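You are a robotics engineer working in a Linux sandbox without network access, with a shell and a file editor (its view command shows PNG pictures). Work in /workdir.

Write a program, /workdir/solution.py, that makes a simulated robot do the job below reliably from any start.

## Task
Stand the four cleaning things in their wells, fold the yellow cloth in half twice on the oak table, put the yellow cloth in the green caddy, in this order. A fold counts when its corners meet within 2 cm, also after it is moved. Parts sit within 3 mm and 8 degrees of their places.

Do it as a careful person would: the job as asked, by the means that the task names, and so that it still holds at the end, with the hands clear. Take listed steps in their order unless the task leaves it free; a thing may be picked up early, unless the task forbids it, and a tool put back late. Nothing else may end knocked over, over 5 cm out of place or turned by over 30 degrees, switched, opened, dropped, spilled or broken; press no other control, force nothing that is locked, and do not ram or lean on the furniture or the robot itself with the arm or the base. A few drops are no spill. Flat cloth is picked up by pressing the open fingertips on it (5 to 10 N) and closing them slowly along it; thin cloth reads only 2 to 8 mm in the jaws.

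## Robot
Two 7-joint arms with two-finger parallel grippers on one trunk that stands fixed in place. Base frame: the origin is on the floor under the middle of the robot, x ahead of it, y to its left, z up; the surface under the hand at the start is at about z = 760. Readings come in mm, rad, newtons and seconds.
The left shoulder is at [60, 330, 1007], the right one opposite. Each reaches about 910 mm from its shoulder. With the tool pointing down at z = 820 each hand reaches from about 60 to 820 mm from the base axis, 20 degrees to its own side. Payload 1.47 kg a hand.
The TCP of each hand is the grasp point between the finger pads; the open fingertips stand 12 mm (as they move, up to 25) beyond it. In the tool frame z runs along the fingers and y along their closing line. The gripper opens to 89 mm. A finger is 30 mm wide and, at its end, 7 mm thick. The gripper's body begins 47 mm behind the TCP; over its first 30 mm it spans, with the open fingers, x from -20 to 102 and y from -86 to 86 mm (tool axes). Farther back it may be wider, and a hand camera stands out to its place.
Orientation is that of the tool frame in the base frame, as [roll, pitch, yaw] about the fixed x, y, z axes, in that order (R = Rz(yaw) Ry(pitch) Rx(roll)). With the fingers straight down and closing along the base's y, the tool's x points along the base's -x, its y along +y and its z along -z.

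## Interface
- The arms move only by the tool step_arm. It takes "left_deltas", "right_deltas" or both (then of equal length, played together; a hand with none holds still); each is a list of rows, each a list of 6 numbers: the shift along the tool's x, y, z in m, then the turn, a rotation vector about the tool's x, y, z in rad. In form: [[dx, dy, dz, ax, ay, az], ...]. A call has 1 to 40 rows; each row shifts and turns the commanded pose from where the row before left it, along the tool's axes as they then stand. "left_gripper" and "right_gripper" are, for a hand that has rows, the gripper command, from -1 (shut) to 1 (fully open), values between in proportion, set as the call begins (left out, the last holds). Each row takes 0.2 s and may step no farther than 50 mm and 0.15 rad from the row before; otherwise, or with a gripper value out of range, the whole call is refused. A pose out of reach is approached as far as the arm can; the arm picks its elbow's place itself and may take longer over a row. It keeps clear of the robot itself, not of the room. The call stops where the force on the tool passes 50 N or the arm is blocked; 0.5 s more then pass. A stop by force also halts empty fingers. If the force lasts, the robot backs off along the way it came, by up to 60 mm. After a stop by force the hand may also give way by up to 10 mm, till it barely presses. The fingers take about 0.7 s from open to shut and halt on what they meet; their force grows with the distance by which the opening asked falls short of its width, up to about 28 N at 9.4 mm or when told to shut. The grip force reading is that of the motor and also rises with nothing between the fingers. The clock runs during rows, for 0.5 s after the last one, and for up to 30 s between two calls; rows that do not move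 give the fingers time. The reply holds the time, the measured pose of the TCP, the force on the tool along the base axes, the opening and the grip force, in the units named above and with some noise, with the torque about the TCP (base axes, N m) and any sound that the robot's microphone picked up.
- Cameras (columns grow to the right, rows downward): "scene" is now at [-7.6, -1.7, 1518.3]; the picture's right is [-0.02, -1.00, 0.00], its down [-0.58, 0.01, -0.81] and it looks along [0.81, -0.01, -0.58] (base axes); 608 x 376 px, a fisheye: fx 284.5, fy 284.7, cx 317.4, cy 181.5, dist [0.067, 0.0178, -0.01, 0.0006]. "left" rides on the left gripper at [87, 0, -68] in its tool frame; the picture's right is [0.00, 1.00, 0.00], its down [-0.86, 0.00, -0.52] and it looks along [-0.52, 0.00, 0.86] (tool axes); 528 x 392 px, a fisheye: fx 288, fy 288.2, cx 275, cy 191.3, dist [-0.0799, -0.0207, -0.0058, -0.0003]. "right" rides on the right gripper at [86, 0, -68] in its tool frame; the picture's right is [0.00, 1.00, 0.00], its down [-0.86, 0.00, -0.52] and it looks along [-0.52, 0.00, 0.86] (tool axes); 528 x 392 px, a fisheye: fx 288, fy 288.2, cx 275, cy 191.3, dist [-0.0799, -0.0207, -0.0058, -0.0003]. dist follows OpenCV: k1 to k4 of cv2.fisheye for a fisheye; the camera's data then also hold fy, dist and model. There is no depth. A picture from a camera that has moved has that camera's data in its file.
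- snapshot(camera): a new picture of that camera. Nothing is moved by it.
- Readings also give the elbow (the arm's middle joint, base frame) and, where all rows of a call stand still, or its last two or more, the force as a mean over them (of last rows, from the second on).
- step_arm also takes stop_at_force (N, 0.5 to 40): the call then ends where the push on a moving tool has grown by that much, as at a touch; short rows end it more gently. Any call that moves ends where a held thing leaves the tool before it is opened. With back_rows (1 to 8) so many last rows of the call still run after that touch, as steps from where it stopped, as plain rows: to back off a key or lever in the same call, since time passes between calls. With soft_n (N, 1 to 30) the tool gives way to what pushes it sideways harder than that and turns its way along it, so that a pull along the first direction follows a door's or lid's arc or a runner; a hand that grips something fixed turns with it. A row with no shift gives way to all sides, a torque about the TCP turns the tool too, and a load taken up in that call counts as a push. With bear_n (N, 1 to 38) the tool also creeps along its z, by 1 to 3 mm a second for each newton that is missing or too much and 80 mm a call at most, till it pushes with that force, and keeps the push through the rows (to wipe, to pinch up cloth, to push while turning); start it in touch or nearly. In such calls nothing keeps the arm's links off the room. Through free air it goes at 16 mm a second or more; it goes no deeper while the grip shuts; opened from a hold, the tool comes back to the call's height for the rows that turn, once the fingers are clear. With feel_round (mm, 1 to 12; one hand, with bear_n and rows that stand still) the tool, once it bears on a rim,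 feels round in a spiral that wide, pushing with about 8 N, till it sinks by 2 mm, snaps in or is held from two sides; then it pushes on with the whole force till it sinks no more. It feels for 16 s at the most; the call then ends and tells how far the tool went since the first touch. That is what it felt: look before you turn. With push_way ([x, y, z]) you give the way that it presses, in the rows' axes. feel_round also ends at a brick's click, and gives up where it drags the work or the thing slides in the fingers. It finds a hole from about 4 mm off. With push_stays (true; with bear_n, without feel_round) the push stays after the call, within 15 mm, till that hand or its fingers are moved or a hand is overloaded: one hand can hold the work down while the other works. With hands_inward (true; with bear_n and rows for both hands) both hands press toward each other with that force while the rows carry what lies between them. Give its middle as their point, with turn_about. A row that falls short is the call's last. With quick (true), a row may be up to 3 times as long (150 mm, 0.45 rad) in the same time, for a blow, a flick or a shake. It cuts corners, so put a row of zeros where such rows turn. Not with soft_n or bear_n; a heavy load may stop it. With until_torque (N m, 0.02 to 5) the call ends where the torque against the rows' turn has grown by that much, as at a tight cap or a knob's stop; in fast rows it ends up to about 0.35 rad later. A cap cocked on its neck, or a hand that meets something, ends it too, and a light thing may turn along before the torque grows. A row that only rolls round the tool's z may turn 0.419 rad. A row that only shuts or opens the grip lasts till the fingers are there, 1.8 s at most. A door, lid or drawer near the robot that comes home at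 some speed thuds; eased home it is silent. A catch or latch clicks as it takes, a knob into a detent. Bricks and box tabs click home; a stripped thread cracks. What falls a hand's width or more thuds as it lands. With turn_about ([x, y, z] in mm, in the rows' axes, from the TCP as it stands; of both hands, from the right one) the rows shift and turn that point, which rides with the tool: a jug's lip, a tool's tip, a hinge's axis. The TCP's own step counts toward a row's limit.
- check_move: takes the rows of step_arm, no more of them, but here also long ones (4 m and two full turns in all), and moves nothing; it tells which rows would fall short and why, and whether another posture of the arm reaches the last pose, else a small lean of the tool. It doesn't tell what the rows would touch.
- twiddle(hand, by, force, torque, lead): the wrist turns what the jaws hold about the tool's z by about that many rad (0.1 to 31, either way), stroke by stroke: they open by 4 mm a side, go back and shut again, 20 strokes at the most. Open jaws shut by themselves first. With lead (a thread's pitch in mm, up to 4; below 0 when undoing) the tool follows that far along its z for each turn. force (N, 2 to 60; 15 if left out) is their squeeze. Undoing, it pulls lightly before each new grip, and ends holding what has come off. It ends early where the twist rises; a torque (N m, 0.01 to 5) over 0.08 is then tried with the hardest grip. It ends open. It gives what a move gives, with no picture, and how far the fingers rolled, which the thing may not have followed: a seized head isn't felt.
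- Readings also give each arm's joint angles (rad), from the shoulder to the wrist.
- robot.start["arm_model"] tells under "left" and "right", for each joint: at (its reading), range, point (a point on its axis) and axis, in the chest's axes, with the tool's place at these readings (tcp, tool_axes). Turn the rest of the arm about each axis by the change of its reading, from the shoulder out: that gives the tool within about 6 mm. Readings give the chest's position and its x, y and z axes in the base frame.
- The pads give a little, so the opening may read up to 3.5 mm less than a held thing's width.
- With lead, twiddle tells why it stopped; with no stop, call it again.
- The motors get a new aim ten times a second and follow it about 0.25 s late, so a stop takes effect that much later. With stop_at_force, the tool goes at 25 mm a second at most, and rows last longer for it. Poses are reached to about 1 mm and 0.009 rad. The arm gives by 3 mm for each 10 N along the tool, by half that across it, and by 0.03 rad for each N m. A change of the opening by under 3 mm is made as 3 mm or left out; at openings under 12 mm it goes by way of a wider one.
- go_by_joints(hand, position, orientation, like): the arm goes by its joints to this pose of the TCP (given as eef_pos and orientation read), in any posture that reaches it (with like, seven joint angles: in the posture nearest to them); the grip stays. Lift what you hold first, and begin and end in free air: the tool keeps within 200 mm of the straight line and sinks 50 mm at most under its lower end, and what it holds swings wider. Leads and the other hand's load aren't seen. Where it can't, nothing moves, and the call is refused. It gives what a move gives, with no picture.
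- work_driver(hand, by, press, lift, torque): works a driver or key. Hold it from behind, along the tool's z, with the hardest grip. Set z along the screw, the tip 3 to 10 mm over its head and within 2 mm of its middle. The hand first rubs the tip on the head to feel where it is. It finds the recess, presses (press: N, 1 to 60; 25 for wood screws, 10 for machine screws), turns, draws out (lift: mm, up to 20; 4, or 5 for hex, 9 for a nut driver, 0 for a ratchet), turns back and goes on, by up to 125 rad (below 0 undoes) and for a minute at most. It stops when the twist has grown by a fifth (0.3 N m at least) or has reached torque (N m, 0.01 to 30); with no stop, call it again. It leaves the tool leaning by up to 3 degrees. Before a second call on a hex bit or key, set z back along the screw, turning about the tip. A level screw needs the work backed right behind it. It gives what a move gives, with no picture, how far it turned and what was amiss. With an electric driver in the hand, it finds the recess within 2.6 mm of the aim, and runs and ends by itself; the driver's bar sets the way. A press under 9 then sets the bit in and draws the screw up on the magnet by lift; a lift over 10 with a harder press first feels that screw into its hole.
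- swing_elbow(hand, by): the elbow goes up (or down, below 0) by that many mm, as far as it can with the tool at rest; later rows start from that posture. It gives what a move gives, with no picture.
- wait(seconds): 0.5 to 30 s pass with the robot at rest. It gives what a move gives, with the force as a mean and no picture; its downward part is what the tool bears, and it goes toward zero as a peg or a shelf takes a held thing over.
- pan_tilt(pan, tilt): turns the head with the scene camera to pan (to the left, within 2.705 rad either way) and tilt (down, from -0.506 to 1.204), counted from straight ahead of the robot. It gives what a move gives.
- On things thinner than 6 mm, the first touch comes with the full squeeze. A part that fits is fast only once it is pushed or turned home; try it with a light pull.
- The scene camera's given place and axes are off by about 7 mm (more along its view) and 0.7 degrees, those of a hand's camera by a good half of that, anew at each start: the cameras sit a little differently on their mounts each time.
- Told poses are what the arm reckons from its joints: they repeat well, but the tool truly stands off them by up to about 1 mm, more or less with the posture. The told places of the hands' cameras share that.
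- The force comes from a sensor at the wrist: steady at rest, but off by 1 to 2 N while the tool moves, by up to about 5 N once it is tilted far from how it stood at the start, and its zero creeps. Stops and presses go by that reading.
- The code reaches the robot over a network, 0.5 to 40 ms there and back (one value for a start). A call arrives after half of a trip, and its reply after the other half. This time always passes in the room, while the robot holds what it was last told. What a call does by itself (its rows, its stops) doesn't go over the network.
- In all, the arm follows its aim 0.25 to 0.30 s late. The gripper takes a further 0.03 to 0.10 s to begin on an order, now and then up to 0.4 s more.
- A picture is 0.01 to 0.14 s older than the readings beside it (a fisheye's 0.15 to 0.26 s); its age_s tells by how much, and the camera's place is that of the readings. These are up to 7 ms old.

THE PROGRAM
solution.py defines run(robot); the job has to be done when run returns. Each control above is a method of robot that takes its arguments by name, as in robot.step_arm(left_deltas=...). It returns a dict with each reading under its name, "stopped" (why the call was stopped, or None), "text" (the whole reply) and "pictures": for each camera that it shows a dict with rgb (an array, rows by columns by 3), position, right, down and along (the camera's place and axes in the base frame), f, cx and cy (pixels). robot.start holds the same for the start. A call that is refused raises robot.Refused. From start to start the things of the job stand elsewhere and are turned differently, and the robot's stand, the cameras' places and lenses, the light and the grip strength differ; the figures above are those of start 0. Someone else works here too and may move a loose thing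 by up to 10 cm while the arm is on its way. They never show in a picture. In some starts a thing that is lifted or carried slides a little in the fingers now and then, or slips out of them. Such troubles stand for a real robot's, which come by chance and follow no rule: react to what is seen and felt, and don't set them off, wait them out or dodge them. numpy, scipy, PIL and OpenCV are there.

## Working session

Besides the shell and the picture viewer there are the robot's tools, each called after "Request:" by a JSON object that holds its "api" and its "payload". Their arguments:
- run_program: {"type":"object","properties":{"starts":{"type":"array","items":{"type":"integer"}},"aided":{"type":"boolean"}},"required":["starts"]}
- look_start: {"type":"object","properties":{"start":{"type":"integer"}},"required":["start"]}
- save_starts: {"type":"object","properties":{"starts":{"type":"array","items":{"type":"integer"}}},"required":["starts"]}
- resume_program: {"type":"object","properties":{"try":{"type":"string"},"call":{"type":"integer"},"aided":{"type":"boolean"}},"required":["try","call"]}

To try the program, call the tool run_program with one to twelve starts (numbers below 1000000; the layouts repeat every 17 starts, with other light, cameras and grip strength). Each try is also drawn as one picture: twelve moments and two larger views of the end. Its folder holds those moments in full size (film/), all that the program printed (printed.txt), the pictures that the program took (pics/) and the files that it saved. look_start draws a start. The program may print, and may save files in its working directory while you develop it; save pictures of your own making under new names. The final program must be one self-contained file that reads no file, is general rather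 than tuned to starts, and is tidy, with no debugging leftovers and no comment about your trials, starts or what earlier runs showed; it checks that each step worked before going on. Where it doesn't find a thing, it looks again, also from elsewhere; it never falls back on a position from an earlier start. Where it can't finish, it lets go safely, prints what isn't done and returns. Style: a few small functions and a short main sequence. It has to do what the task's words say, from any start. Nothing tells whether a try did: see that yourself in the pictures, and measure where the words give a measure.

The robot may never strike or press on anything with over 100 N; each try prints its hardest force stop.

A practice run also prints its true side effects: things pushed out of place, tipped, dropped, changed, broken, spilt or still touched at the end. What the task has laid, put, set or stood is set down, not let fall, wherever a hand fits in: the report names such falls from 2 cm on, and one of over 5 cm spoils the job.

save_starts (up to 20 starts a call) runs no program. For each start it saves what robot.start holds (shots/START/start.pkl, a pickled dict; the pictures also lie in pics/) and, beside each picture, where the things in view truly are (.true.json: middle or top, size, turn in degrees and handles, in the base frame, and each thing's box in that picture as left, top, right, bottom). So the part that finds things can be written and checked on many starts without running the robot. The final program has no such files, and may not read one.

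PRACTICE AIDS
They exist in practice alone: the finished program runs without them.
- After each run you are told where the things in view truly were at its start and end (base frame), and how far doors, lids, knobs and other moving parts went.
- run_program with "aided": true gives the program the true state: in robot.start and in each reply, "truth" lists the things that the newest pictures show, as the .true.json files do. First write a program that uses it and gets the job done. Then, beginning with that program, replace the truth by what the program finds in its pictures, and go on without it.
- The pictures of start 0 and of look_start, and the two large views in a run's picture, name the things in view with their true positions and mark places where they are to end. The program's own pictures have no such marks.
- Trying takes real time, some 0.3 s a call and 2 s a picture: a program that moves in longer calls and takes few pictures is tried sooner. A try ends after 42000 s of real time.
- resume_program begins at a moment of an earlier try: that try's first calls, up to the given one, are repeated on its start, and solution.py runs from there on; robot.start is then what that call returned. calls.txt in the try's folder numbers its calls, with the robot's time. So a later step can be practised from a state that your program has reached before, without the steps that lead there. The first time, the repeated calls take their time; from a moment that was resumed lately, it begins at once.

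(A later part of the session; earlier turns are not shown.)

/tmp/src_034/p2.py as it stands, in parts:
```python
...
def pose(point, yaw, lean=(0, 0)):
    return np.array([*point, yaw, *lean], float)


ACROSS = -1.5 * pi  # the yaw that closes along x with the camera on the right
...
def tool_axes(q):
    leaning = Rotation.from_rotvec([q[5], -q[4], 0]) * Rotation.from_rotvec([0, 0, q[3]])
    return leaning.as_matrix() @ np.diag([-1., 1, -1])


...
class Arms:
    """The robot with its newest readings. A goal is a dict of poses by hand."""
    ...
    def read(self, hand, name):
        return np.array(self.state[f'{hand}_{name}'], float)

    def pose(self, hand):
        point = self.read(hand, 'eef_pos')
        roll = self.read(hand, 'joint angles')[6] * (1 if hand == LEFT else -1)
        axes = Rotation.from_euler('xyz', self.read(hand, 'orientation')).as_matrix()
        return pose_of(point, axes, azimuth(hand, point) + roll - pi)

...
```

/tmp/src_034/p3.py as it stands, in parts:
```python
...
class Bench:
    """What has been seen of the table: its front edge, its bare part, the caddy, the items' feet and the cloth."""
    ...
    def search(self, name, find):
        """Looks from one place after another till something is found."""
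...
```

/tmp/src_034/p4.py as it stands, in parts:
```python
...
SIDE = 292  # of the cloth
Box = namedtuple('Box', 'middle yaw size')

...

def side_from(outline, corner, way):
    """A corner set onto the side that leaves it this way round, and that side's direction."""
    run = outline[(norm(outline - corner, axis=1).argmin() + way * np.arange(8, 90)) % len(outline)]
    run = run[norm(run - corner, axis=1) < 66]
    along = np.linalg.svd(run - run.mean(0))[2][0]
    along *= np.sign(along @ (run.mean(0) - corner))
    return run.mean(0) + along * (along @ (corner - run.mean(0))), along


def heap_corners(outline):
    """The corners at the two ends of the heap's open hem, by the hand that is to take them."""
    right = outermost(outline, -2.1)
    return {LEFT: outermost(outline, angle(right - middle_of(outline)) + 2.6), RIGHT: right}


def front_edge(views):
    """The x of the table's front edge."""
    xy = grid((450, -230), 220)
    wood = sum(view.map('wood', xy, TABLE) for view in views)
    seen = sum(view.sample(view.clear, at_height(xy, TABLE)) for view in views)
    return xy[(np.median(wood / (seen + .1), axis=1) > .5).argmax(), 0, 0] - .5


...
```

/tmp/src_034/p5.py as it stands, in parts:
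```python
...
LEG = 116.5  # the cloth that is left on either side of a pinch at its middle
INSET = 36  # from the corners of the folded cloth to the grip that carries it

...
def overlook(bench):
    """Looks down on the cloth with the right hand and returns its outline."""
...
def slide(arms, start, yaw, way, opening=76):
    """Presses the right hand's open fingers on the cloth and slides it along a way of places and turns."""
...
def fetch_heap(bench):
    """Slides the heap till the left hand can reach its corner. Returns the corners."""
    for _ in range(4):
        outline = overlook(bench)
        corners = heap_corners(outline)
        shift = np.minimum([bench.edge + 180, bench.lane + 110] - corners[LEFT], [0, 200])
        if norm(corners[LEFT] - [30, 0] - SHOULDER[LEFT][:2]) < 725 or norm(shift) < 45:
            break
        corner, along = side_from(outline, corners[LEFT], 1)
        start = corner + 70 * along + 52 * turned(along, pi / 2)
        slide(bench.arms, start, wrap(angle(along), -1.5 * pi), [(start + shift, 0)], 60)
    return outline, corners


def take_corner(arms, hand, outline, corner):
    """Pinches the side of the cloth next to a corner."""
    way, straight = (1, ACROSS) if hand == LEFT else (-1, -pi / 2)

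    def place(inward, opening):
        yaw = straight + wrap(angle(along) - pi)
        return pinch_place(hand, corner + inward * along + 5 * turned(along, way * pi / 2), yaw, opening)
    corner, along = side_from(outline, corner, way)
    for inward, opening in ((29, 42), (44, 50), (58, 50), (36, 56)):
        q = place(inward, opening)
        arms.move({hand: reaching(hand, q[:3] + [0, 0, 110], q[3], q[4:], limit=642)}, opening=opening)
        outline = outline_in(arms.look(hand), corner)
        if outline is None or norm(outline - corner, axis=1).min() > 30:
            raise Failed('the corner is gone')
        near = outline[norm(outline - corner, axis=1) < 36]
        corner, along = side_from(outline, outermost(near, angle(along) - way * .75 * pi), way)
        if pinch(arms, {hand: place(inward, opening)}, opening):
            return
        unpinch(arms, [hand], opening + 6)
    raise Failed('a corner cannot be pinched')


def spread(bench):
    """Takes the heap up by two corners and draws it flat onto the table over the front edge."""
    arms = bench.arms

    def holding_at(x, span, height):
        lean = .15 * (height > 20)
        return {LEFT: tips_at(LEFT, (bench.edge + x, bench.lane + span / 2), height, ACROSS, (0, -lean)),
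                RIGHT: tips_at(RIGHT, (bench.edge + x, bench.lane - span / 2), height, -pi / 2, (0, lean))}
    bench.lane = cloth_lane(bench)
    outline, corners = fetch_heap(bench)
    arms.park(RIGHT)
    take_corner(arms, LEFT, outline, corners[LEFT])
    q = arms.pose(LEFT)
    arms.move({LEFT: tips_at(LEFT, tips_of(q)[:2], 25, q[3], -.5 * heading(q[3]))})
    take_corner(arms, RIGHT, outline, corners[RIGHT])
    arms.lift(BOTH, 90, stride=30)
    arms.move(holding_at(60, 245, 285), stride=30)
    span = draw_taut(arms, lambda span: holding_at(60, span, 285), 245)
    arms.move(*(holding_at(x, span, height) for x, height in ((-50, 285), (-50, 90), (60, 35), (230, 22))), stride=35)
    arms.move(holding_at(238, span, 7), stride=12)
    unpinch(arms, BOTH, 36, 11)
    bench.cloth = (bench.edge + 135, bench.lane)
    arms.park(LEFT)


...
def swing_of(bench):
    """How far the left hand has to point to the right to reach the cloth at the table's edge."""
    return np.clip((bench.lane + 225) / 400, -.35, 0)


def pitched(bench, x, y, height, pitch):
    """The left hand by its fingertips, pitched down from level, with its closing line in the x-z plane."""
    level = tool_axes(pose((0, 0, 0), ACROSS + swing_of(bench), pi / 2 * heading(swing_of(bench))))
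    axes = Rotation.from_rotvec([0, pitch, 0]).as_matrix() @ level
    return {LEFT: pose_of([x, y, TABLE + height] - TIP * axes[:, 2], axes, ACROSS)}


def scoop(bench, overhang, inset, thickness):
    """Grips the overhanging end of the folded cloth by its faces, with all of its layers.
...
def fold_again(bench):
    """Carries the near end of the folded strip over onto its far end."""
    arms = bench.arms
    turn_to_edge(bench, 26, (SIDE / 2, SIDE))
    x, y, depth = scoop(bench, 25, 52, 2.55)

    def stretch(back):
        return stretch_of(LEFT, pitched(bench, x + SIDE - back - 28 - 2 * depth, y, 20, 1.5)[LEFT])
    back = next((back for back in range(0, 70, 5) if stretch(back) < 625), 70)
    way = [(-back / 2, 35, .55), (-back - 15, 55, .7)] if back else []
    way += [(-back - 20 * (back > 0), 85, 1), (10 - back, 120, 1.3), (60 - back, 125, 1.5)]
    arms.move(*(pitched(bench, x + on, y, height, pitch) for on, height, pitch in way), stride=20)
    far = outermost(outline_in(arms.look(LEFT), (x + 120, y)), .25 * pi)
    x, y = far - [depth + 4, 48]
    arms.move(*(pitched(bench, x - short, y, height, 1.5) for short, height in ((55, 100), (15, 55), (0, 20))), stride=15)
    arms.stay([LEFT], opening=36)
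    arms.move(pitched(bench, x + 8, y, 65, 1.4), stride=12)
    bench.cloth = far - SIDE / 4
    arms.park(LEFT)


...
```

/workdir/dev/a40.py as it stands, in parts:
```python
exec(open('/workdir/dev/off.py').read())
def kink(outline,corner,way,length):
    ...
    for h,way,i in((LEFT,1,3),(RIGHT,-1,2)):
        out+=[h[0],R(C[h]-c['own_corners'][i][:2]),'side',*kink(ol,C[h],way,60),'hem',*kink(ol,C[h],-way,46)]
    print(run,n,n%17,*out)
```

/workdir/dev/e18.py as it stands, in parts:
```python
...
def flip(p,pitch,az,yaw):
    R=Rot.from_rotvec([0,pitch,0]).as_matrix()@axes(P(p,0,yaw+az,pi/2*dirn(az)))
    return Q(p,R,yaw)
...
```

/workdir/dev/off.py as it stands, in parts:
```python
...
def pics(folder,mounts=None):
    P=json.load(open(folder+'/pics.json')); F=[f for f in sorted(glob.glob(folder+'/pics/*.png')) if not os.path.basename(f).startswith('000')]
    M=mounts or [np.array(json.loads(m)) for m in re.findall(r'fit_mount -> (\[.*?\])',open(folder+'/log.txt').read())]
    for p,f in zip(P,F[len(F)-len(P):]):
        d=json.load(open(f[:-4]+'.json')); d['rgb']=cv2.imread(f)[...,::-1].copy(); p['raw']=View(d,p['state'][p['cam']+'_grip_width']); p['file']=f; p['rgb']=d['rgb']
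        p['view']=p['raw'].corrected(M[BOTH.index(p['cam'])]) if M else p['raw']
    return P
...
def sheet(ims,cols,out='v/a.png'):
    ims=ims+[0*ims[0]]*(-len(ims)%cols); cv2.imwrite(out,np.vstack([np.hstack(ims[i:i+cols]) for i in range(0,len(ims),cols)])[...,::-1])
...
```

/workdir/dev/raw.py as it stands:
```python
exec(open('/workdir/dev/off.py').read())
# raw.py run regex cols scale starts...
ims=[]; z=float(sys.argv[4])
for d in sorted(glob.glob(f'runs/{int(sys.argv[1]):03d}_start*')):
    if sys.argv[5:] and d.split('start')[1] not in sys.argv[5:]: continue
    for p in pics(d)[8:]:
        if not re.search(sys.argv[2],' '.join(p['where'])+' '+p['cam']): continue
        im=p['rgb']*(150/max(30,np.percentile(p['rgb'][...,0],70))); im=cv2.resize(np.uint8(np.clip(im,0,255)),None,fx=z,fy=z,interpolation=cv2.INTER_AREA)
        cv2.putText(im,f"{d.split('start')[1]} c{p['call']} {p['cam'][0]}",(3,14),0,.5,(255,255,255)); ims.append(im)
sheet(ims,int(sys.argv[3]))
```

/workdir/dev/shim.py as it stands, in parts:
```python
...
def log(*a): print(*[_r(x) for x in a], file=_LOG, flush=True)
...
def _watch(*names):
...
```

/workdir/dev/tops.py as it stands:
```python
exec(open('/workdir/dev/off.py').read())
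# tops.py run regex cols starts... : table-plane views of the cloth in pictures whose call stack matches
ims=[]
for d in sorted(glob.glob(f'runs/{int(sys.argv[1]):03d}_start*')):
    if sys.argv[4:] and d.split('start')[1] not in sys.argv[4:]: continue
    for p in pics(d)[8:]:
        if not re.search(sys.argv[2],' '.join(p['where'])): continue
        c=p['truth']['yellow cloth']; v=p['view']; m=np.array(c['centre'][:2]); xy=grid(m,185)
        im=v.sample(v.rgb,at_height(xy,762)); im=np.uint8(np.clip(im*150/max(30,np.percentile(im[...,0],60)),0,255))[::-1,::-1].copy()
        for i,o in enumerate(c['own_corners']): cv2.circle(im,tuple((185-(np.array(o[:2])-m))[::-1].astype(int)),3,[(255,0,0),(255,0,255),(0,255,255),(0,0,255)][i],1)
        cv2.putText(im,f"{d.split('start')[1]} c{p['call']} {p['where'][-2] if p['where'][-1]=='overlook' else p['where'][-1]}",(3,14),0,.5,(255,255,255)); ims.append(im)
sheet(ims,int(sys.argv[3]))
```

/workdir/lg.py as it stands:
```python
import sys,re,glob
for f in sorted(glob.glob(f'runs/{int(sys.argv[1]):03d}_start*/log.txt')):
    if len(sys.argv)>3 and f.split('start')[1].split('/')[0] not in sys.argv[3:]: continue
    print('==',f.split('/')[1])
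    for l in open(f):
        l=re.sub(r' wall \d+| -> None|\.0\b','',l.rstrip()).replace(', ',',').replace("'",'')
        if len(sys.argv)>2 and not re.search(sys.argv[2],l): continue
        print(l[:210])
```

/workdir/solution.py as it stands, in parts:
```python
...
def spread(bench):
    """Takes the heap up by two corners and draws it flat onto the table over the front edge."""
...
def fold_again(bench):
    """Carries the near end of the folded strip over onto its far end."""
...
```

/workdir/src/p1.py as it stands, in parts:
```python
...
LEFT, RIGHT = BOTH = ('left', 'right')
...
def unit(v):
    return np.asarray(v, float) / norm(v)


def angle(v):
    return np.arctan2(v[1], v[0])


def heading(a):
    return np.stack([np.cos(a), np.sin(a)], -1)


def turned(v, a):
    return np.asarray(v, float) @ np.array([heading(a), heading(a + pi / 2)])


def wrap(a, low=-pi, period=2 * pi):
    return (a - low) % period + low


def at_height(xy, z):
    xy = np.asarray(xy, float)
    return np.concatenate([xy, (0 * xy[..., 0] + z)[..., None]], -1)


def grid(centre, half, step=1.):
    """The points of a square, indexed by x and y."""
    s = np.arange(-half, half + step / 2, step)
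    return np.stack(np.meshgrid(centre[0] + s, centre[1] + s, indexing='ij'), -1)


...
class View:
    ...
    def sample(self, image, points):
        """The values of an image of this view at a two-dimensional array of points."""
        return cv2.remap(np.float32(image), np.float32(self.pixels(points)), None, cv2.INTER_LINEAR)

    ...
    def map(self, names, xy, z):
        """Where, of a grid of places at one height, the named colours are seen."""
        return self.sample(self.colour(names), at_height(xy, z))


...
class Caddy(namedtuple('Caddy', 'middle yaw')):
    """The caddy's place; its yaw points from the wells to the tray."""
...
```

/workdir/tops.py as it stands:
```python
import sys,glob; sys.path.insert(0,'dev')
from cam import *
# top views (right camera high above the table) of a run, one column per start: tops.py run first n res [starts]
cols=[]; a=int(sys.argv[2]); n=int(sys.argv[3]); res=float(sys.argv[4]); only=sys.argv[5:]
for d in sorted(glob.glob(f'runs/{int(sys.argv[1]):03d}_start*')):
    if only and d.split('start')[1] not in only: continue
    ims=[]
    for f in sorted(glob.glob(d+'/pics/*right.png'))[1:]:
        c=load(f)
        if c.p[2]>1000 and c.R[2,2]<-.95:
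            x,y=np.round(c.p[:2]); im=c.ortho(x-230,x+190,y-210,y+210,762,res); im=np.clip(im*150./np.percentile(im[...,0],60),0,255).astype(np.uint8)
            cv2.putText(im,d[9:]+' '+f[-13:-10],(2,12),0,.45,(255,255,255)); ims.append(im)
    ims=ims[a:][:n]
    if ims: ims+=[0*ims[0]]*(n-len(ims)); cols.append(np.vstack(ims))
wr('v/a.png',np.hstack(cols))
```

```bash
cd /workdir && python - <<'E'
s=open('src/p4.py').read()
s=s.replace('''def heap_corners(outline):''','''def covered_edge(outline, corner, way):
    """The direction of an edge of the corner that runs under a pleat before the fingers have room, or None."""
    for sense, room in ((way, 62), (-way, 44)):
        run = outline_from(outline, corner, sense, room) - corner
        aside = abs(run @ turned(unit(run[-1]), pi / 2))
        if aside.max() > 6.5:
            return unit(run[aside.argmax()])
    return None


def heap_corners(outline):''')
s=s.replace('''def side_from(outline, corner, way):
    """A corner set onto the side that leaves it this way round, and that side's direction."""
    run = outline[(norm(outline - corner, axis=1).argmin() + way * np.arange(8, 90)) % len(outline)]
    run = run[norm(run - corner, axis=1) < 66]
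''','''def outline_from(outline, corner, way, length):
    """The piece of an outline that leaves a corner this way round."""
    run = outline[(norm(outline - corner, axis=1).argmin() + way * np.arange(90)) % len(outline)]
    return run[norm(run - corner, axis=1) < length]


def side_from(outline, corner, way):
    """A corner set onto the side that leaves it this way round, and that side's direction."""
    run = outline_from(outline, corner, way, 66)[8:]
''')
s=s.replace("Box = namedtuple","WAY = {LEFT: 1, RIGHT: -1}  # round the heap's outline, from each hand's corner to the cloth's side\nBox = namedtuple")
open('src/p4.py','w').write(s)
s=open('src/p5.py').read()
s=s.replace('''    """Slides the heap till the left hand can reach its corner. Returns the corners."""''','''    """Slides the heap till the left hand can reach its corner. Returns its outline."""''')
s=s.replace('''        slide(bench.arms, start, wrap(angle(along), -1.5 * pi), [(start + shift, 0)], 60)
    return outline, corners


def take_corner(arms, hand, outline, corner):
    """Pinches the side of the cloth next to a corner."""
    way, straight = (1, ACROSS) if hand == LEFT else (-1, -pi / 2)
''','''        slide(bench.arms, start, wrap(angle(along), -1.5 * pi), [(start + shift, 0)], 60)
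    return outline


def bare_corners(bench, outline):
    """Draws the heap's corners out from under pleats that lie next to them. Returns its outline."""
    for hand in BOTH * 2:
        corner = heap_corners(outline)[hand]
        along = covered_edge(outline, corner, WAY[hand])
        if along is not None:
            out = np.maximum(corner - 40 * along, [bench.edge + 12, -np.inf])
            slide(bench.arms, corner + 2 * along, wrap(angle(along), -1.5 * pi, pi), [(out, 0)], 0)
            outline = overlook(bench)
    return outline


def take_corner(arms, hand, outline):
    """Pinches the side of the cloth next to a corner."""
    way, straight = WAY[hand], ACROSS if hand == LEFT else -pi / 2
''')
s=s.replace('''    corner, along = side_from(outline, corner, way)
    for inward''','''    corner, along = side_from(outline, heap_corners(outline)[hand], way)
    for inward''')
s=s.replace("    outline, corners = fetch_heap(bench)\n","    outline = bare_corners(bench, fetch_heap(bench))\n")
s=s.replace("take_corner(arms, LEFT, outline, corners[LEFT])","take_corner(arms, LEFT, outline)").replace("take_corner(arms, RIGHT, outline, corners[RIGHT])","take_corner(arms, RIGHT, outline)")
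# fold 2 variant knobs
s=s.replace('''def pitched(bench, x, y, height, pitch):
    """The left hand by its fingertips, pitched down from level, with its closing line in the x-z plane."""
    level = tool_axes(pose((0, 0, 0), ACROSS + swing_of(bench), pi / 2 * heading(swing_of(bench))))
    axes = Rotation.from_rotvec([0, pitch, 0]).as_matrix() @ level
''','''def pitched(bench, x, y, height, pitch, twist=0):
    """The left hand by its fingertips, pitched down from level, with its closing line in the x-z plane."""
    level = tool_axes(pose((0, 0, 0), ACROSS + swing_of(bench), pi / 2 * heading(swing_of(bench))))
    axes = Rotation.from_rotvec([0, pitch, 0]).as_matrix() @ level @ Rotation.from_rotvec([0, 0, -twist]).as_matrix()
''')
s=s.replace("scoop(bench, 25, 52, 2.55)","scoop(bench, 25, FOLD_INSET, 2.55)").replace("far - [depth + 4, 48]","far - [depth + 4, FOLD_INSET - 4]")
s=s.replace("pitched(bench, x + on, y, height, pitch) for on, height, pitch in way), stride=20)","pitched(bench, x + on, y, height, pitch, TWIST * (pitch > .9)) for on, height, pitch in way), stride=20)")
s=s.replace("INSET = 36 ","FOLD_INSET, TWIST = 52, 0\nINSET = 36 ")
open('src/p5.py','w').write(s)
E
grep -n "slide T\|cloth_lane\|fit_mount" runs/034_start4[1358]/log.txt | sed 's/T \[\[.*gaps//' | cut -c1-150
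cat > dev/mkres.py <<'E'
import sys,re,json,glob
# table of bench states for resumes, keyed by robot time
T={}
for a in sys.argv[1:]:
    d,c=a.split(':'); L=open(f'runs/{d}/log.txt').read()
    t=float([l.split()[1] for l in open(f'runs/{d}/calls.txt') if l.split()[0]==c][0])
    M=[json.loads(m) for m in re.findall(r'fit_mount -> (\[.*?\])',L)]; lane=float(re.search(r'cloth_lane -> (\S+)',L)[1])
    exec(open('dev/off.py').read()); P=pics('runs/'+d); V=[p['view'] for p in P[:8]]
    tr=[p for p in P if p['call']<=int(c)+4][-1]['truth']; cd=tr['green caddy']
    T[t]=dict(mounts=M,lane=lane,edge=float(front_edge(V)),caddy=(cd['centre'][:2],float(np.radians(cd['yaw']))),cloth=tr['yellow cloth']['centre'][:2])
open('dev/res.py','w').write(f'''_RES={T!r}
def _bench(robot):
    r=_RES[min(_RES,key=lambda t:abs(t-robot.start['t']))]; b=Bench(Arms(robot)); b.arms.mounts=dict(zip(BOTH,map(np.array,r['mounts'])))
    b.lane,b.edge,b.cloth,b.caddy=r['lane'],r['edge'],np.array(r['cloth']),Caddy(np.array(r['caddy'][0]),r['caddy'][1]); b.bare=np.arange(-700,100,2.)
    log('fit_mount ->',r['mounts'][0]); log('fit_mount ->',r['mounts'][1]); log('cloth_lane ->',b.lane); return b
''')
print(T)
E
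```

```text
runs/034_start41/log.txt:1:fit_mount -> [0.02, -0.51, -5.82, 0.33, -0.73, -0.85] c 21 t 23.7
runs/034_start41/log.txt:2:fit_mount -> [0.09, 6.47, 0.68, -0.79, 1.1, -0.11] c 21 t 23.7
runs/034_start41/log.txt:23:cloth_lane -> -251.6 c 106 t 159.5
runs/034_start43/log.txt:1:fit_mount -> [1.43, 0.33, -0.49, 2.15, -2.66, 0.37] c 22 t 31.1
runs/034_start43/log.txt:2:fit_mount -> [-1.68, 4.2, 3.59, 0.13, 0.23, 2.4] c 22 t 31.1
runs/034_start43/log.txt:25:cloth_lane -> -227.7 c 123 t 192.8
runs/034_start45/log.txt:1:fit_mount -> [3.16, 2.96, 6.48, 1.83, 1.34, 1.89] c 21 t 22.9
runs/034_start45/log.txt:2:fit_mount -> [3.29, 4.18, -2.25, 0.7, 0.07, -2.37] c 21 t 22.9
runs/034_start45/log.txt:21:cloth_lane -> -206.0 c 90 t 140.2
runs/034_start48/log.txt:1:fit_mount -> [2.59, -0.34, -7.41, -0.54, -1.31, -3.04] c 21 t 21.7
runs/034_start48/log.txt:2:fit_mount -> [2.1, 0.28, -8.05, -0.12, 0.09, -4.38] c 21 t 21.7
runs/034_start48/log.txt:23:cloth_lane -> -308.8 c 106 t 161.6
```

```bash
cd /workdir && python lg.py 34 'slide|square_up|check_fold' 45 | sed 's/T \[\[.*gaps//' | head; python dev/mkres.py 034_start41:106 034_start43:123 034_start45:179 034_start48:190 | cut -c1-100; sed -n '176,182p' runs/034_start45/calls.txt
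cat > dev/r1.py <<'E'
exec(open('/workdir/dev/res.py').read()) if 0 else None
E
cat > mkr.sh <<'E'
#!/bin/bash
# usage: mkr.sh main 'extra code' : build for a resume
cd /workdir; cat src/p?.py dev/shim.py dev/m4.py dev/res.py dev/$1.py > solution.py; echo "$2" >> solution.py
python -c "import ast;ast.parse(open('solution.py').read())" && wc -l solution.py
E
chmod +x mkr.sh
cat > dev/r1.py <<'E'
_watch('bare_corners','covered_edge')
def _body(robot):
    global turn_to_edge
    b=_bench(robot)
    if robot.start['t']<200:
        spread(b); overlook(b)
    else:
        turn_to_edge=lambda *a:None
        fold_again(b); overlook(b)
E
./mkr.sh r1 'FOLD_INSET,TWIST=64,0'
```

```text
== 034_start45
check_fold -> [[527,-203.4],-0.03,[148,299.8]] c 173 t 273.9
slide  [6,7,293,297] max 298 0.49 c 177 t 283.1
slide  [5,8,291,296] max 297 0.5 c 184 t 294.3
square_up -> [411.6,-73.9]  [5,8,291,296] max 297 0.5 c 187 t 298.4
check_fold -> [[550.4,-139.3],0.03,[154.9,151.6]] c 209 t 334.6
slide  [8,9,10,13] max 15 0.26 c 214 t 345.1
square_up -> [415.3,-64]  [8,9,10,13] max 15 0.26 c 217 t 349.3
check_fold -> [[570.3,182.2],0.58,[154.6,163.1]] c 234 t 390.3
{159.5: {'mounts': [[0.02, -0.51, -5.82, 0.33, -0.73, -0.85], [0.09, 6.47, 0.68, -0.79, 1.1, -0.11]]
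176 282.2 s step_arm
177 283.1 s step_arm
178 286.3 s step_arm
179 287.3 s wait
180 287.3 s snapshot
181 291.1 s step_arm
182 292.6 s step_arm
1180 solution.py
```

```bash
cd /workdir && python dev/mkres.py 034_start41:106 034_start43:123 034_start45:184 034_start48:190 >/dev/null; ./mkr.sh r1 'FOLD_INSET,TWIST=64,0'
```

```text
1180 solution.py
```

Request:
{"api": "resume_program", "payload": {"try": "034_start41", "call": 106, "aided": true}}

```text
start 41: the program ran to its end; ended at 254 s after 67 calls; force stops 0; side effects: none; picture: runs/035_start41/film.png
truly, at the start (base frame, mm): green caddy middle [597.0, 51.0, 773.0], turned -94.0 degrees; screen spray middle [697.0, 237.0, 818.0], turned 176.0 degrees; alcohol bottle middle [568.0, 318.0, 805.0], turned 33.0 degrees; swab tube middle [778.0, 268.0, 804.0], turned -141.0 degrees; lens brush middle [610.0, 215.0, 805.0], turned -107.0 degrees; yellow cloth middle [598.0, -306.0, 774.0], its own corners [[617.0, -236.0, 761.0], [557.0, -301.0, 761.0], [596.0, -440.0, 761.0], [692.0, -270.0, 761.0]], 25% lying open; green caddy top [595.0, 22.0, 764.0], turned -94.0 degrees
truly, at the end (base frame, mm): green caddy middle [599.0, 50.0, 773.0], turned -94.0 degrees; screen spray middle [672.0, 138.0, 822.0], turned 176.0 degrees; alcohol bottle middle [617.0, 143.0, 809.0], turned 33.0 degrees; swab tube middle [569.0, 146.0, 808.0], turned -138.0 degrees; lens brush middle [528.0, 150.0, 809.0], turned -6.0 degrees; yellow cloth middle [565.0, -246.0, 762.0], its own corners [[424.0, -94.0, 761.0], [421.0, -386.0, 762.0], [658.0, -386.0, 761.0], [718.0, -105.0, 761.0]], 96% lying open; oak table top [970.0, -420.0, 760.0], turned -90.0 degrees; green caddy top [597.0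, 21.0, 764.0], turned -94.0 degrees; mains connector middle [765.0, 73.0, 767.0], turned 0.0 degrees; fan tester switch middle [755.0, -42.0, 788.0], turned to -9.0 degrees (shut -9.0, open 9.0); fan tester middle [790.0, -50.0, 776.0], turned -90.0 degrees
truly, parts that move: load switch turns from -9 (shut) to 9 (open) degrees: -9 at the start, -9 to -9 on the way, -9 at the end; fan tester switch turns from -9 (shut) to 9 (open) degrees: -9 at the start, -9 to -9 on the way, -9 at the end; current dial turns from 0 (shut) to 240 (open) degrees: -0 at the start, -0 to -0 on the way, -0 at the end; blower rotor turns from 0 (shut) to 360 (open) degrees: 0 at the start, 0 to 0 on the way, 0 at the end; quiet fan rotor turns from 0 (shut) to 360 (open) degrees: 0 at the start, 0 to 0 on the way, 0 at the end
```

```bash
cd /workdir && ls runs | tail -3 && python lg.py 35 | cut -c1-190 && tail -3 solution.py
```

```text
034_start48
034_start50
035_start41
== 035_start41
fit_mount -> [0.02,-0.51,-5.82,0.33,-0.73,-0.85]
fit_mount -> [0.09,6.47,0.68,-0.79,1.1,-0.11]
cloth_lane -> -251.6
cloth_lane -> -250.4 c 0 t 159.5
slide T [[536,-107,761],[477,-175,761],[531,-316,761],[632,-145,761]] gaps [103,151,90,199] max 209 0.27 c 10 t 172.8
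fetch_heap -> . T [[536,-107,761],[477,-175,761],[531,-316,761],[632,-145,761]] gaps [103,151,90,199] max 209 0.27 c 16 t 178.3
covered_edge c 16 t 178.3
covered_edge -> [0.95,0.33] c 16 t 178.3
slide T [[540,-114,761],[474,-172,761],[492,-324,761],[633,-150,761]] gaps [100,153,88,224] max 224 0.29 c 20 t 184.5
covered_edge c 23 t 187.4
covered_edge -> [0.98,0.21] c 23 t 187.4
slide T [[542,-120,761],[471,-171,761],[448,-327,761],[633,-150,761]] gaps [96,158,87,256] max 256 0.34 c 27 t 193.5
bare_corners -> . c 30 t 196.2
pinch -> True T [[542,-120,761],[471,-171,761],[448,-327,761],[617,-146,761]] gaps [79,158,87,248] max 248 0.33 w 2.7 0 c 40 t 215.1
pinch -> True T [[542,-121,761],[471,-171,761],[451,-308,761],[604,-150,765]] gaps [69,138,87,220] max 220 0.32 w 2.7 2.4 c 49 t 226.9
draw_taut -> 274.5 T [[504,-109,790],[479,-362,800],[499,-390,1031],[498,-99,1028]] gaps [238,234,254,291] max 370 0.08 w 2.7 2.4 c 56 t 235.6
spread T [[424,-94,761],[421,-386,762],[658,-386,761],[718,-105,761]] gaps [294,237,292,287] max 409 0.96 c 64 t 249.6
END t 253.8
        turn_to_edge=lambda *a:None
        fold_again(b); overlook(b)
FOLD_INSET,TWIST=64,0
```

```bash
cd /workdir && sed -i 's/pics(d)\[8:\]/later(d)/' dev/tops.py dev/raw.py && cat >> dev/off.py <<'E'
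def later(d): return [p for p in pics(d) if 'survey' not in p['where']]
E
python dev/tops.py 35 '.' 5
```

```text
(no output)
```

View /workdir/v/a.png

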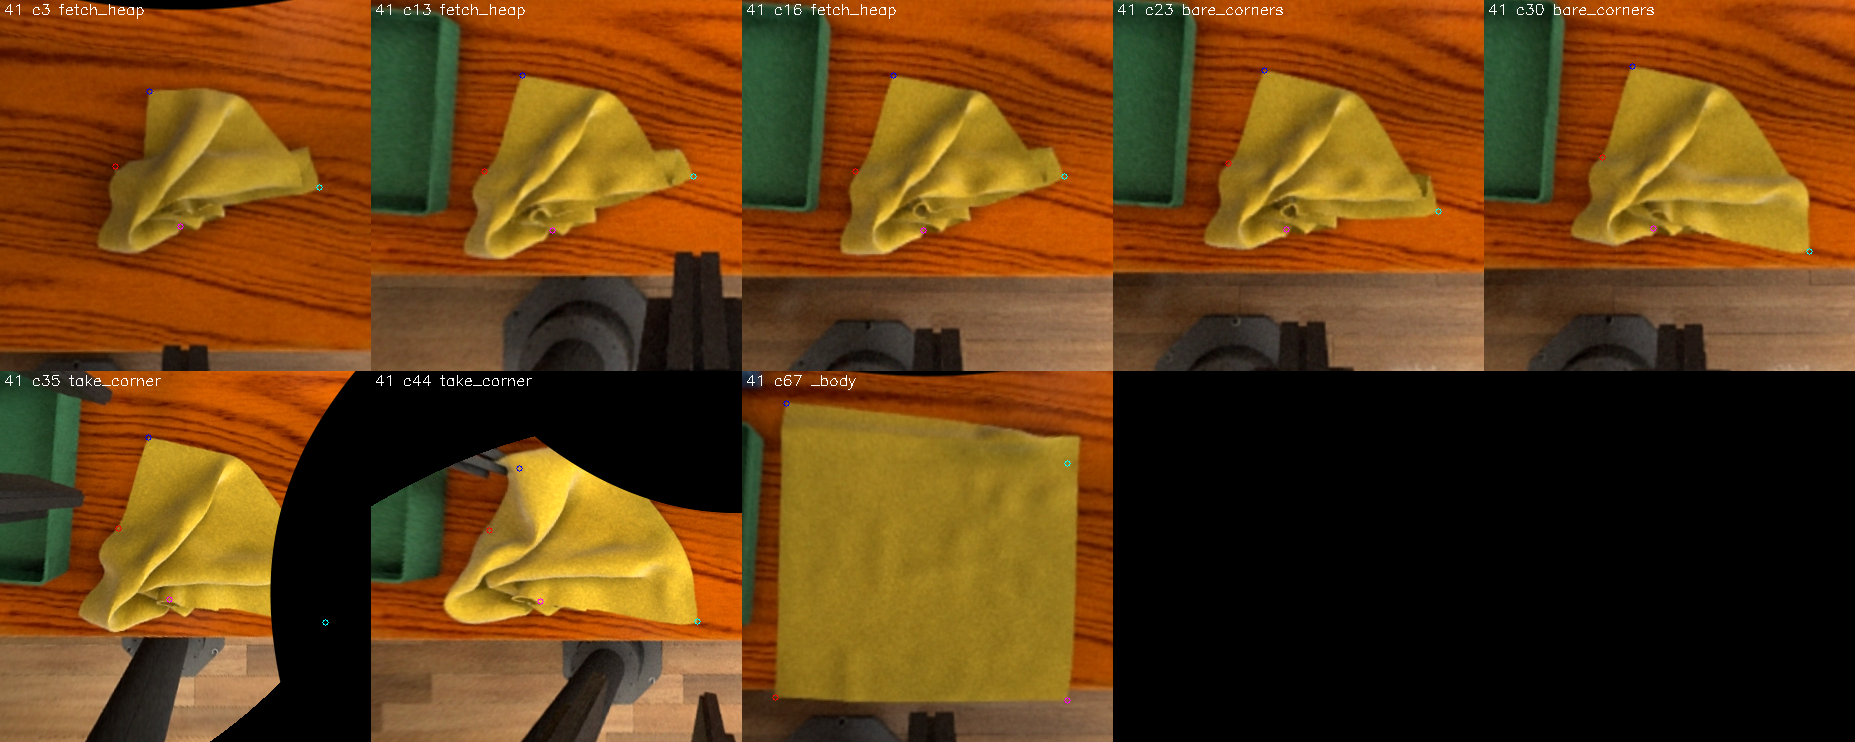

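Request:
{"api": "resume_program", "payload": {"try": "034_start48", "call": 190, "aided": true}}

```text
start 48: the program ran to its end; ended at 322 s after 20 calls; force stops 0; side effects: none; picture: runs/036_start48/film.png
truly, at the start (base frame, mm): green caddy middle [554.0, 6.0, 773.0], turned 180.0 degrees; screen spray middle [444.0, 238.0, 818.0], turned 29.0 degrees; alcohol bottle middle [561.0, 195.0, 805.0], turned -46.0 degrees; swab tube middle [701.0, 206.0, 804.0], turned 26.0 degrees; lens brush middle [645.0, 172.0, 805.0], turned -75.0 degrees; yellow cloth middle [550.0, -303.0, 774.0], its own corners [[583.0, -238.0, 767.0], [514.0, -280.0, 761.0], [488.0, -410.0, 761.0], [656.0, -278.0, 761.0]], 28% lying open; green caddy top [525.0, 6.0, 764.0], turned 180.0 degrees; fan tester switch middle [705.0, -142.0, 788.0], turned to -9.0 degrees (shut -9.0, open 9.0); fan tester middle [740.0, -150.0, 776.0], turned -90.0 degrees; mains connector middle [715.0, -27.0, 767.0], turned 0.0 degrees; fan tester battery middle [782.0, -150.0, 771.0], turned -90.0 degrees; current dial middle [827.0, -77.0, 825.0], turned to -0.0 degrees (shut 0.0, open 240.0)
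truly, at the end (base frame, mm): green caddy middle [555.0, 4.0, 773.0], turned 180.0 degrees; screen spray middle [648.0, -62.0, 822.0], turned -43.0 degrees; alcohol bottle middle [648.0, -8.0, 809.0], turned -130.0 degrees; swab tube middle [649.0, 40.0, 808.0], turned -53.0 degrees; lens brush middle [649.0, 82.0, 809.0], turned -91.0 degrees; yellow cloth middle [489.0, -243.0, 767.0], its own corners [[570.0, -196.0, 768.0], [549.0, -184.0, 761.0], [560.0, -177.0, 762.0], [564.0, -179.0, 761.0]], 25% lying open; oak table top [920.0, -520.0, 760.0], turned -90.0 degrees; green caddy top [526.0, 5.0, 764.0], turned 180.0 degrees; mains connector middle [715.0, -27.0, 767.0], turned 0.0 degrees; fan tester switch middle [705.0, -142.0, 788.0], turned to -9.0 degrees (shut -9.0, open 9.0); load switch middle [829.0, -19.0, 818.0], turned to -9.0 degrees (shut -9.0, open 9.0); fan tester middle [740.0, -150.0, 776.0], turned -90.0 degrees; current dial middle [827.0, -77.0, 825.0], turned to -0.0 degrees (shut 0.0, open 240.0)
truly, parts that move: fan tester switch turns from -9 (shut) to 9 (open) degrees: -9 at the start, -9 to -9 on the way, -9 at the end; current dial turns from 0 (shut) to 240 (open) degrees: -0 at the start, -0 to -0 on the way, -0 at the end; load switch turns from -9 (shut) to 9 (open) degrees: -9 at the start, -9 to -9 on the way, -9 at the end; quiet fan rotor turns from 0 (shut) to 360 (open) degrees: 0 at the start, 0 to 0 on the way, 0 at the end; blower rotor turns from 0 (shut) to 360 (open) degrees: 0 at the start, 0 to 0 on the way, 0 at the end
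```

Request:
{"api": "resume_program", "payload": {"try": "034_start45", "call": 184, "aided": true}}

```text
start 45: the program ran to its end; ended at 342 s after 28 calls; force stops 0; side effects: none; picture: runs/037_start45/film.png
truly, at the start (base frame, mm): green caddy middle [575.0, 162.0, 773.0], turned 114.0 degrees; screen spray middle [506.0, 408.0, 818.0], turned -118.0 degrees; alcohol bottle middle [600.0, 359.0, 805.0], turned -151.0 degrees; swab tube middle [781.0, 446.0, 804.0], turned 82.0 degrees; lens brush middle [683.0, 392.0, 805.0], turned -90.0 degrees; yellow cloth middle [594.0, -161.0, 776.0], its own corners [[600.0, -95.0, 771.0], [562.0, -157.0, 761.0], [595.0, -280.0, 761.0], [678.0, -93.0, 761.0]], 25% lying open; green caddy top [563.0, 189.0, 764.0], turned 114.0 degrees
truly, at the end (base frame, mm): green caddy middle [575.0, 162.0, 773.0], turned 114.0 degrees; screen spray middle [554.0, 50.0, 822.0], turned -156.0 degrees; alcohol bottle middle [603.0, 72.0, 809.0], turned -111.0 degrees; swab tube middle [648.0, 92.0, 808.0], turned 94.0 degrees; lens brush middle [686.0, 109.0, 809.0], turned -73.0 degrees; yellow cloth middle [544.0, -135.0, 766.0], its own corners [[607.0, -65.0, 767.0], [610.0, -71.0, 761.0], [615.0, -65.0, 762.0], [608.0, -59.0, 764.0]], 26% lying open; oak table top [970.0, -370.0, 760.0], turned -90.0 degrees; green caddy top [563.0, 189.0, 764.0], turned 114.0 degrees; fan tester switch middle [755.0, 8.0, 788.0], turned to -9.0 degrees (shut -9.0, open 9.0); mains connector middle [765.0, 124.0, 767.0], turned 0.0 degrees; fan tester middle [790.0, 0.0, 776.0], turned -90.0 degrees; current dial middle [877.0, 73.0, 825.0], turned to -0.0 degrees (shut 0.0, open 240.0); load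 switch middle [879.0, 131.0, 818.0], turned to -9.0 degrees (shut -9.0, open 9.0); fan tester battery middle [832.0, 0.0, 771.0], turned -90.0 degrees
truly, parts that move: load switch turns from -9 (shut) to 9 (open) degrees: -9 at the start, -9 to -9 on the way, -9 at the end; fan tester switch turns from -9 (shut) to 9 (open) degrees: -9 at the start, -9 to -9 on the way, -9 at the end; current dial turns from 0 (shut) to 240 (open) degrees: -0 at the start, -0 to -0 on the way, -0 at the end; blower rotor turns from 0 (shut) to 360 (open) degrees: 0 at the start, 0 to 0 on the way, 0 at the end
```

```bash
cd /workdir && cat > dev/multi.py <<'E'
exec(open('/workdir/dev/off.py').read())
# multi.py regex cols runs... : table-plane views over several runs
ims=[]
for r in sys.argv[3:]:
  for d in sorted(glob.glob(f'runs/{int(r):03d}_start*')):
    for p in later(d):
        if not re.search(sys.argv[1],' '.join(p['where'])): continue
        c=p['truth']['yellow cloth']; v=p['view']; m=np.array(c['centre'][:2]); xy=grid(m,150)
        im=v.sample(v.rgb,at_height(xy,762)); im=np.uint8(np.clip(im*150/max(30,np.percentile(im[...,0],60)),0,255))[::-1,::-1].copy()
        for i,o in enumerate(c['own_corners']): cv2.circle(im,tuple((150-(np.array(o[:2])-m))[::-1].astype(int)),3,[(255,0,0),(255,0,255),(0,255,255),(0,0,255)][i],1)
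        cv2.putText(im,f"r{r} {d.split('start')[1]} c{p['call']}",(3,14),0,.5,(255,255,255)); ims.append(im)
sheet(ims,int(sys.argv[2]))
E
python dev/multi.py 'fold_again$|_body overlook' 4 36 37; python lg.py 36 'scoop|fold_again|shut'; python lg.py 37 'scoop|fold_again|shut'
```

```text
== 036_start48
   shut 2.9 27.8
scoop -> [385.9,-228,16.9] T [[366,-187,786],[652,-195,761],[663,-189,762],[378,-167,778]] gaps [25,13,287,286] max 298 0.5 w 2.9 0 c 9 t 304.1
fold_again T [[570,-196,768],[549,-184,761],[560,-177,762],[564,-179,761]] gaps [19,13,25,5] max 25 0.25 c 17 t 318.5
== 037_start45
   shut 2.9 27.6
scoop -> [438,-140.1,30.3] T [[410,-88,773],[700,-77,761],[706,-72,761],[411,-81,772]] gaps [7,8,290,295] max 297 0.47 w 2.9 0 c 17 t 323.9
fold_again T [[607,-65,767],[610,-71,761],[615,-65,762],[608,-59,764]] gaps [7,8,9,9] max 13 0.26 c 25 t 337.6
```

View /workdir/v/a.png

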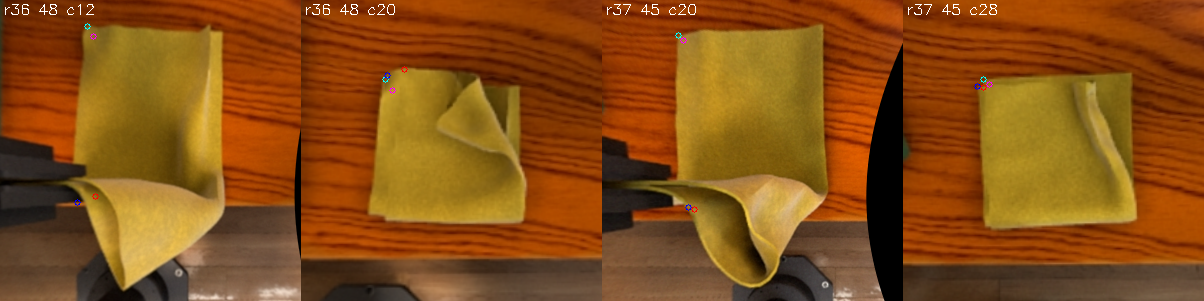

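```bash
cd /workdir
python - <<'E'
s=open('src/p5.py').read()
s=s.replace("pitched(bench, x - short, y, height, 1.5) for short, height in ((55, 100), (15, 55), (0, 20))), stride=15)","pitched(bench, x - short, y, height, 1.5, TWIST * share)\n                for short, height, share in ((55, 100, 1), (15, 55, .6), (0, 20, 0))), stride=15)")
open('src/p5.py','w').write(s)
E
./mkr.sh r1 'FOLD_INSET,TWIST=56,.6'
```

```text
1181 solution.py
```

Request:
{"api": "resume_program", "payload": {"try": "034_start48", "call": 190, "aided": true}}

```text
start 48: the program ran to its end; ended at 321 s after 20 calls; force stops 0; side effects: none; picture: runs/038_start48/film.png
truly, at the start (base frame, mm): green caddy middle [554.0, 6.0, 773.0], turned 180.0 degrees; screen spray middle [444.0, 238.0, 818.0], turned 29.0 degrees; alcohol bottle middle [561.0, 195.0, 805.0], turned -46.0 degrees; swab tube middle [701.0, 206.0, 804.0], turned 26.0 degrees; lens brush middle [645.0, 172.0, 805.0], turned -75.0 degrees; yellow cloth middle [550.0, -303.0, 774.0], its own corners [[583.0, -238.0, 767.0], [514.0, -280.0, 761.0], [488.0, -410.0, 761.0], [656.0, -278.0, 761.0]], 28% lying open; green caddy top [525.0, 6.0, 764.0], turned 180.0 degrees; fan tester switch middle [705.0, -142.0, 788.0], turned to -9.0 degrees (shut -9.0, open 9.0); fan tester middle [740.0, -150.0, 776.0], turned -90.0 degrees; mains connector middle [715.0, -27.0, 767.0], turned 0.0 degrees; fan tester battery middle [782.0, -150.0, 771.0], turned -90.0 degrees; current dial middle [827.0, -77.0, 825.0], turned to -0.0 degrees (shut 0.0, open 240.0)
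truly, at the end (base frame, mm): green caddy middle [555.0, 4.0, 773.0], turned 180.0 degrees; screen spray middle [648.0, -62.0, 822.0], turned -43.0 degrees; alcohol bottle middle [648.0, -8.0, 809.0], turned -130.0 degrees; swab tube middle [649.0, 40.0, 808.0], turned -53.0 degrees; lens brush middle [649.0, 82.0, 809.0], turned -91.0 degrees; yellow cloth middle [496.0, -238.0, 767.0], its own corners [[577.0, -190.0, 768.0], [557.0, -178.0, 761.0], [567.0, -171.0, 762.0], [571.0, -170.0, 762.0]], 25% lying open; oak table top [920.0, -520.0, 760.0], turned -90.0 degrees; green caddy top [526.0, 5.0, 764.0], turned 180.0 degrees; mains connector middle [715.0, -27.0, 767.0], turned 0.0 degrees; fan tester switch middle [705.0, -142.0, 788.0], turned to -9.0 degrees (shut -9.0, open 9.0); load switch middle [829.0, -19.0, 818.0], turned to -9.0 degrees (shut -9.0, open 9.0); fan tester middle [740.0, -150.0, 776.0], turned -90.0 degrees; current dial middle [827.0, -77.0, 825.0], turned to -0.0 degrees (shut 0.0, open 240.0)
truly, parts that move: fan tester switch turns from -9 (shut) to 9 (open) degrees: -9 at the start, -9 to -9 on the way, -9 at the end; current dial turns from 0 (shut) to 240 (open) degrees: -0 at the start, -0 to -0 on the way, -0 at the end; load switch turns from -9 (shut) to 9 (open) degrees: -9 at the start, -9 to -9 on the way, -9 at the end
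```

Request:
{"api": "resume_program", "payload": {"try": "034_start45", "call": 184, "aided": true}}

```text
start 45: the program ran to its end; ended at 329 s after 20 calls; force stops 0; side effects: none; picture: runs/039_start45/film.png
truly, at the start (base frame, mm): green caddy middle [575.0, 162.0, 773.0], turned 114.0 degrees; screen spray middle [506.0, 408.0, 818.0], turned -118.0 degrees; alcohol bottle middle [600.0, 359.0, 805.0], turned -151.0 degrees; swab tube middle [781.0, 446.0, 804.0], turned 82.0 degrees; lens brush middle [683.0, 392.0, 805.0], turned -90.0 degrees; yellow cloth middle [594.0, -161.0, 776.0], its own corners [[600.0, -95.0, 771.0], [562.0, -157.0, 761.0], [595.0, -280.0, 761.0], [678.0, -93.0, 761.0]], 25% lying open; green caddy top [563.0, 189.0, 764.0], turned 114.0 degrees
truly, at the end (base frame, mm): green caddy middle [575.0, 162.0, 773.0], turned 114.0 degrees; screen spray middle [554.0, 50.0, 822.0], turned -156.0 degrees; alcohol bottle middle [603.0, 72.0, 809.0], turned -111.0 degrees; swab tube middle [648.0, 92.0, 808.0], turned 94.0 degrees; lens brush middle [686.0, 109.0, 809.0], turned -73.0 degrees; yellow cloth middle [538.0, -135.0, 765.0], its own corners [[598.0, -65.0, 767.0], [604.0, -70.0, 761.0], [609.0, -64.0, 762.0], [600.0, -57.0, 763.0]], 27% lying open; oak table top [970.0, -370.0, 760.0], turned -90.0 degrees; green caddy top [563.0, 189.0, 764.0], turned 114.0 degrees; fan tester switch middle [755.0, 8.0, 788.0], turned to -9.0 degrees (shut -9.0, open 9.0); mains connector middle [765.0, 124.0, 767.0], turned 0.0 degrees; fan tester middle [790.0, 0.0, 776.0], turned -90.0 degrees; current dial middle [877.0, 73.0, 825.0], turned to -0.0 degrees (shut 0.0, open 240.0); fan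 tester battery middle [832.0, 0.0, 771.0], turned -90.0 degrees; load switch middle [879.0, 131.0, 818.0], turned to -9.0 degrees (shut -9.0, open 9.0)
truly, parts that move: fan tester switch turns from -9 (shut) to 9 (open) degrees: -9 at the start, -9 to -9 on the way, -9 at the end; current dial turns from 0 (shut) to 240 (open) degrees: -0 at the start, -0 to -0 on the way, -0 at the end; load switch turns from -9 (shut) to 9 (open) degrees: -9 at the start, -9 to -9 on the way, -9 at the end
```

```bash
cd /workdir && python dev/multi.py 'fold_again$|_body overlook' 4 38 39; python lg.py 38 'scoop|fold_again|shut|XX'; python lg.py 39 'scoop|fold_again|shut|XX'
```

```text
== 038_start48
   shut 2.9 28
scoop -> [385.9,-220,16.9] T [[367,-187,787],[652,-195,761],[663,-189,762],[379,-167,780]] gaps [24,13,286,285] max 297 0.5 w 2.9 0 c 9 t 302
fold_again T [[577,-190,768],[557,-178,761],[567,-171,762],[571,-170,762]] gaps [22,12,24,4] max 24 0.25 c 17 t 317.4
== 039_start45
   shut 2.9 27.7
scoop -> [438,-133,26] T [[417,-85,777],[705,-77,761],[711,-72,761],[419,-79,777]] gaps [6,8,289,293] max 295 0.48 w 2.9 0 c 9 t 311
fold_again T [[598,-65,767],[604,-70,761],[609,-64,762],[600,-57,763]] gaps [9,8,10,11] max 14 0.27 c 17 t 325.4
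```

View /workdir/v/a.png

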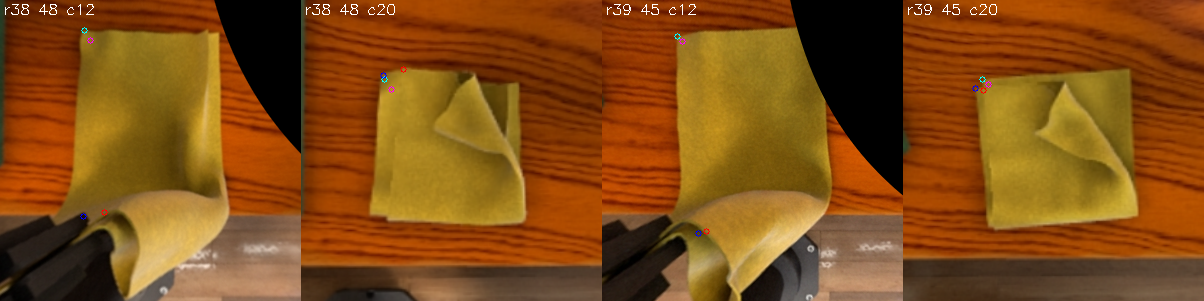

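```bash
cd /workdir
cat > dev/a41.py <<'E'
exec(open('/workdir/dev/off.py').read())
ims=[]
for r in (32,33):
  for d in sorted(glob.glob(f'runs/{r:03d}_start*')):
    P=later(d); L=open(d+'/log.txt').read()
    k=[i for i,p in enumerate(P) if p['where'][-1]=='fold_again']
    if not k: continue
    w=[m for m in re.findall(r'^pinch -> True.* w (\S+) (\S+) c',L,re.M)][-1]
    nxt=[p for p in P[k[0]+1:] if p['where'][-1]=='overlook'][:1]
    for p in [P[k[0]]]+nxt if nxt else []:
        c=p['truth']['yellow cloth']; v=p['view']; m=np.array(c['centre'][:2]); xy=grid(m,150,1.5)
        im=v.sample(v.rgb,at_height(xy,762)); im=np.uint8(np.clip(im*150/max(30,np.percentile(im[...,0],60)),0,255))[::-1,::-1].copy()
        cv2.putText(im,f"r{r} {d.split('start')[1]} w{w[0]}/{w[1]}",(3,14),0,.5,(255,255,255)); ims.append(im)
sheet(ims,10)
E
python dev/a41.py
```

```text
(no output)
```

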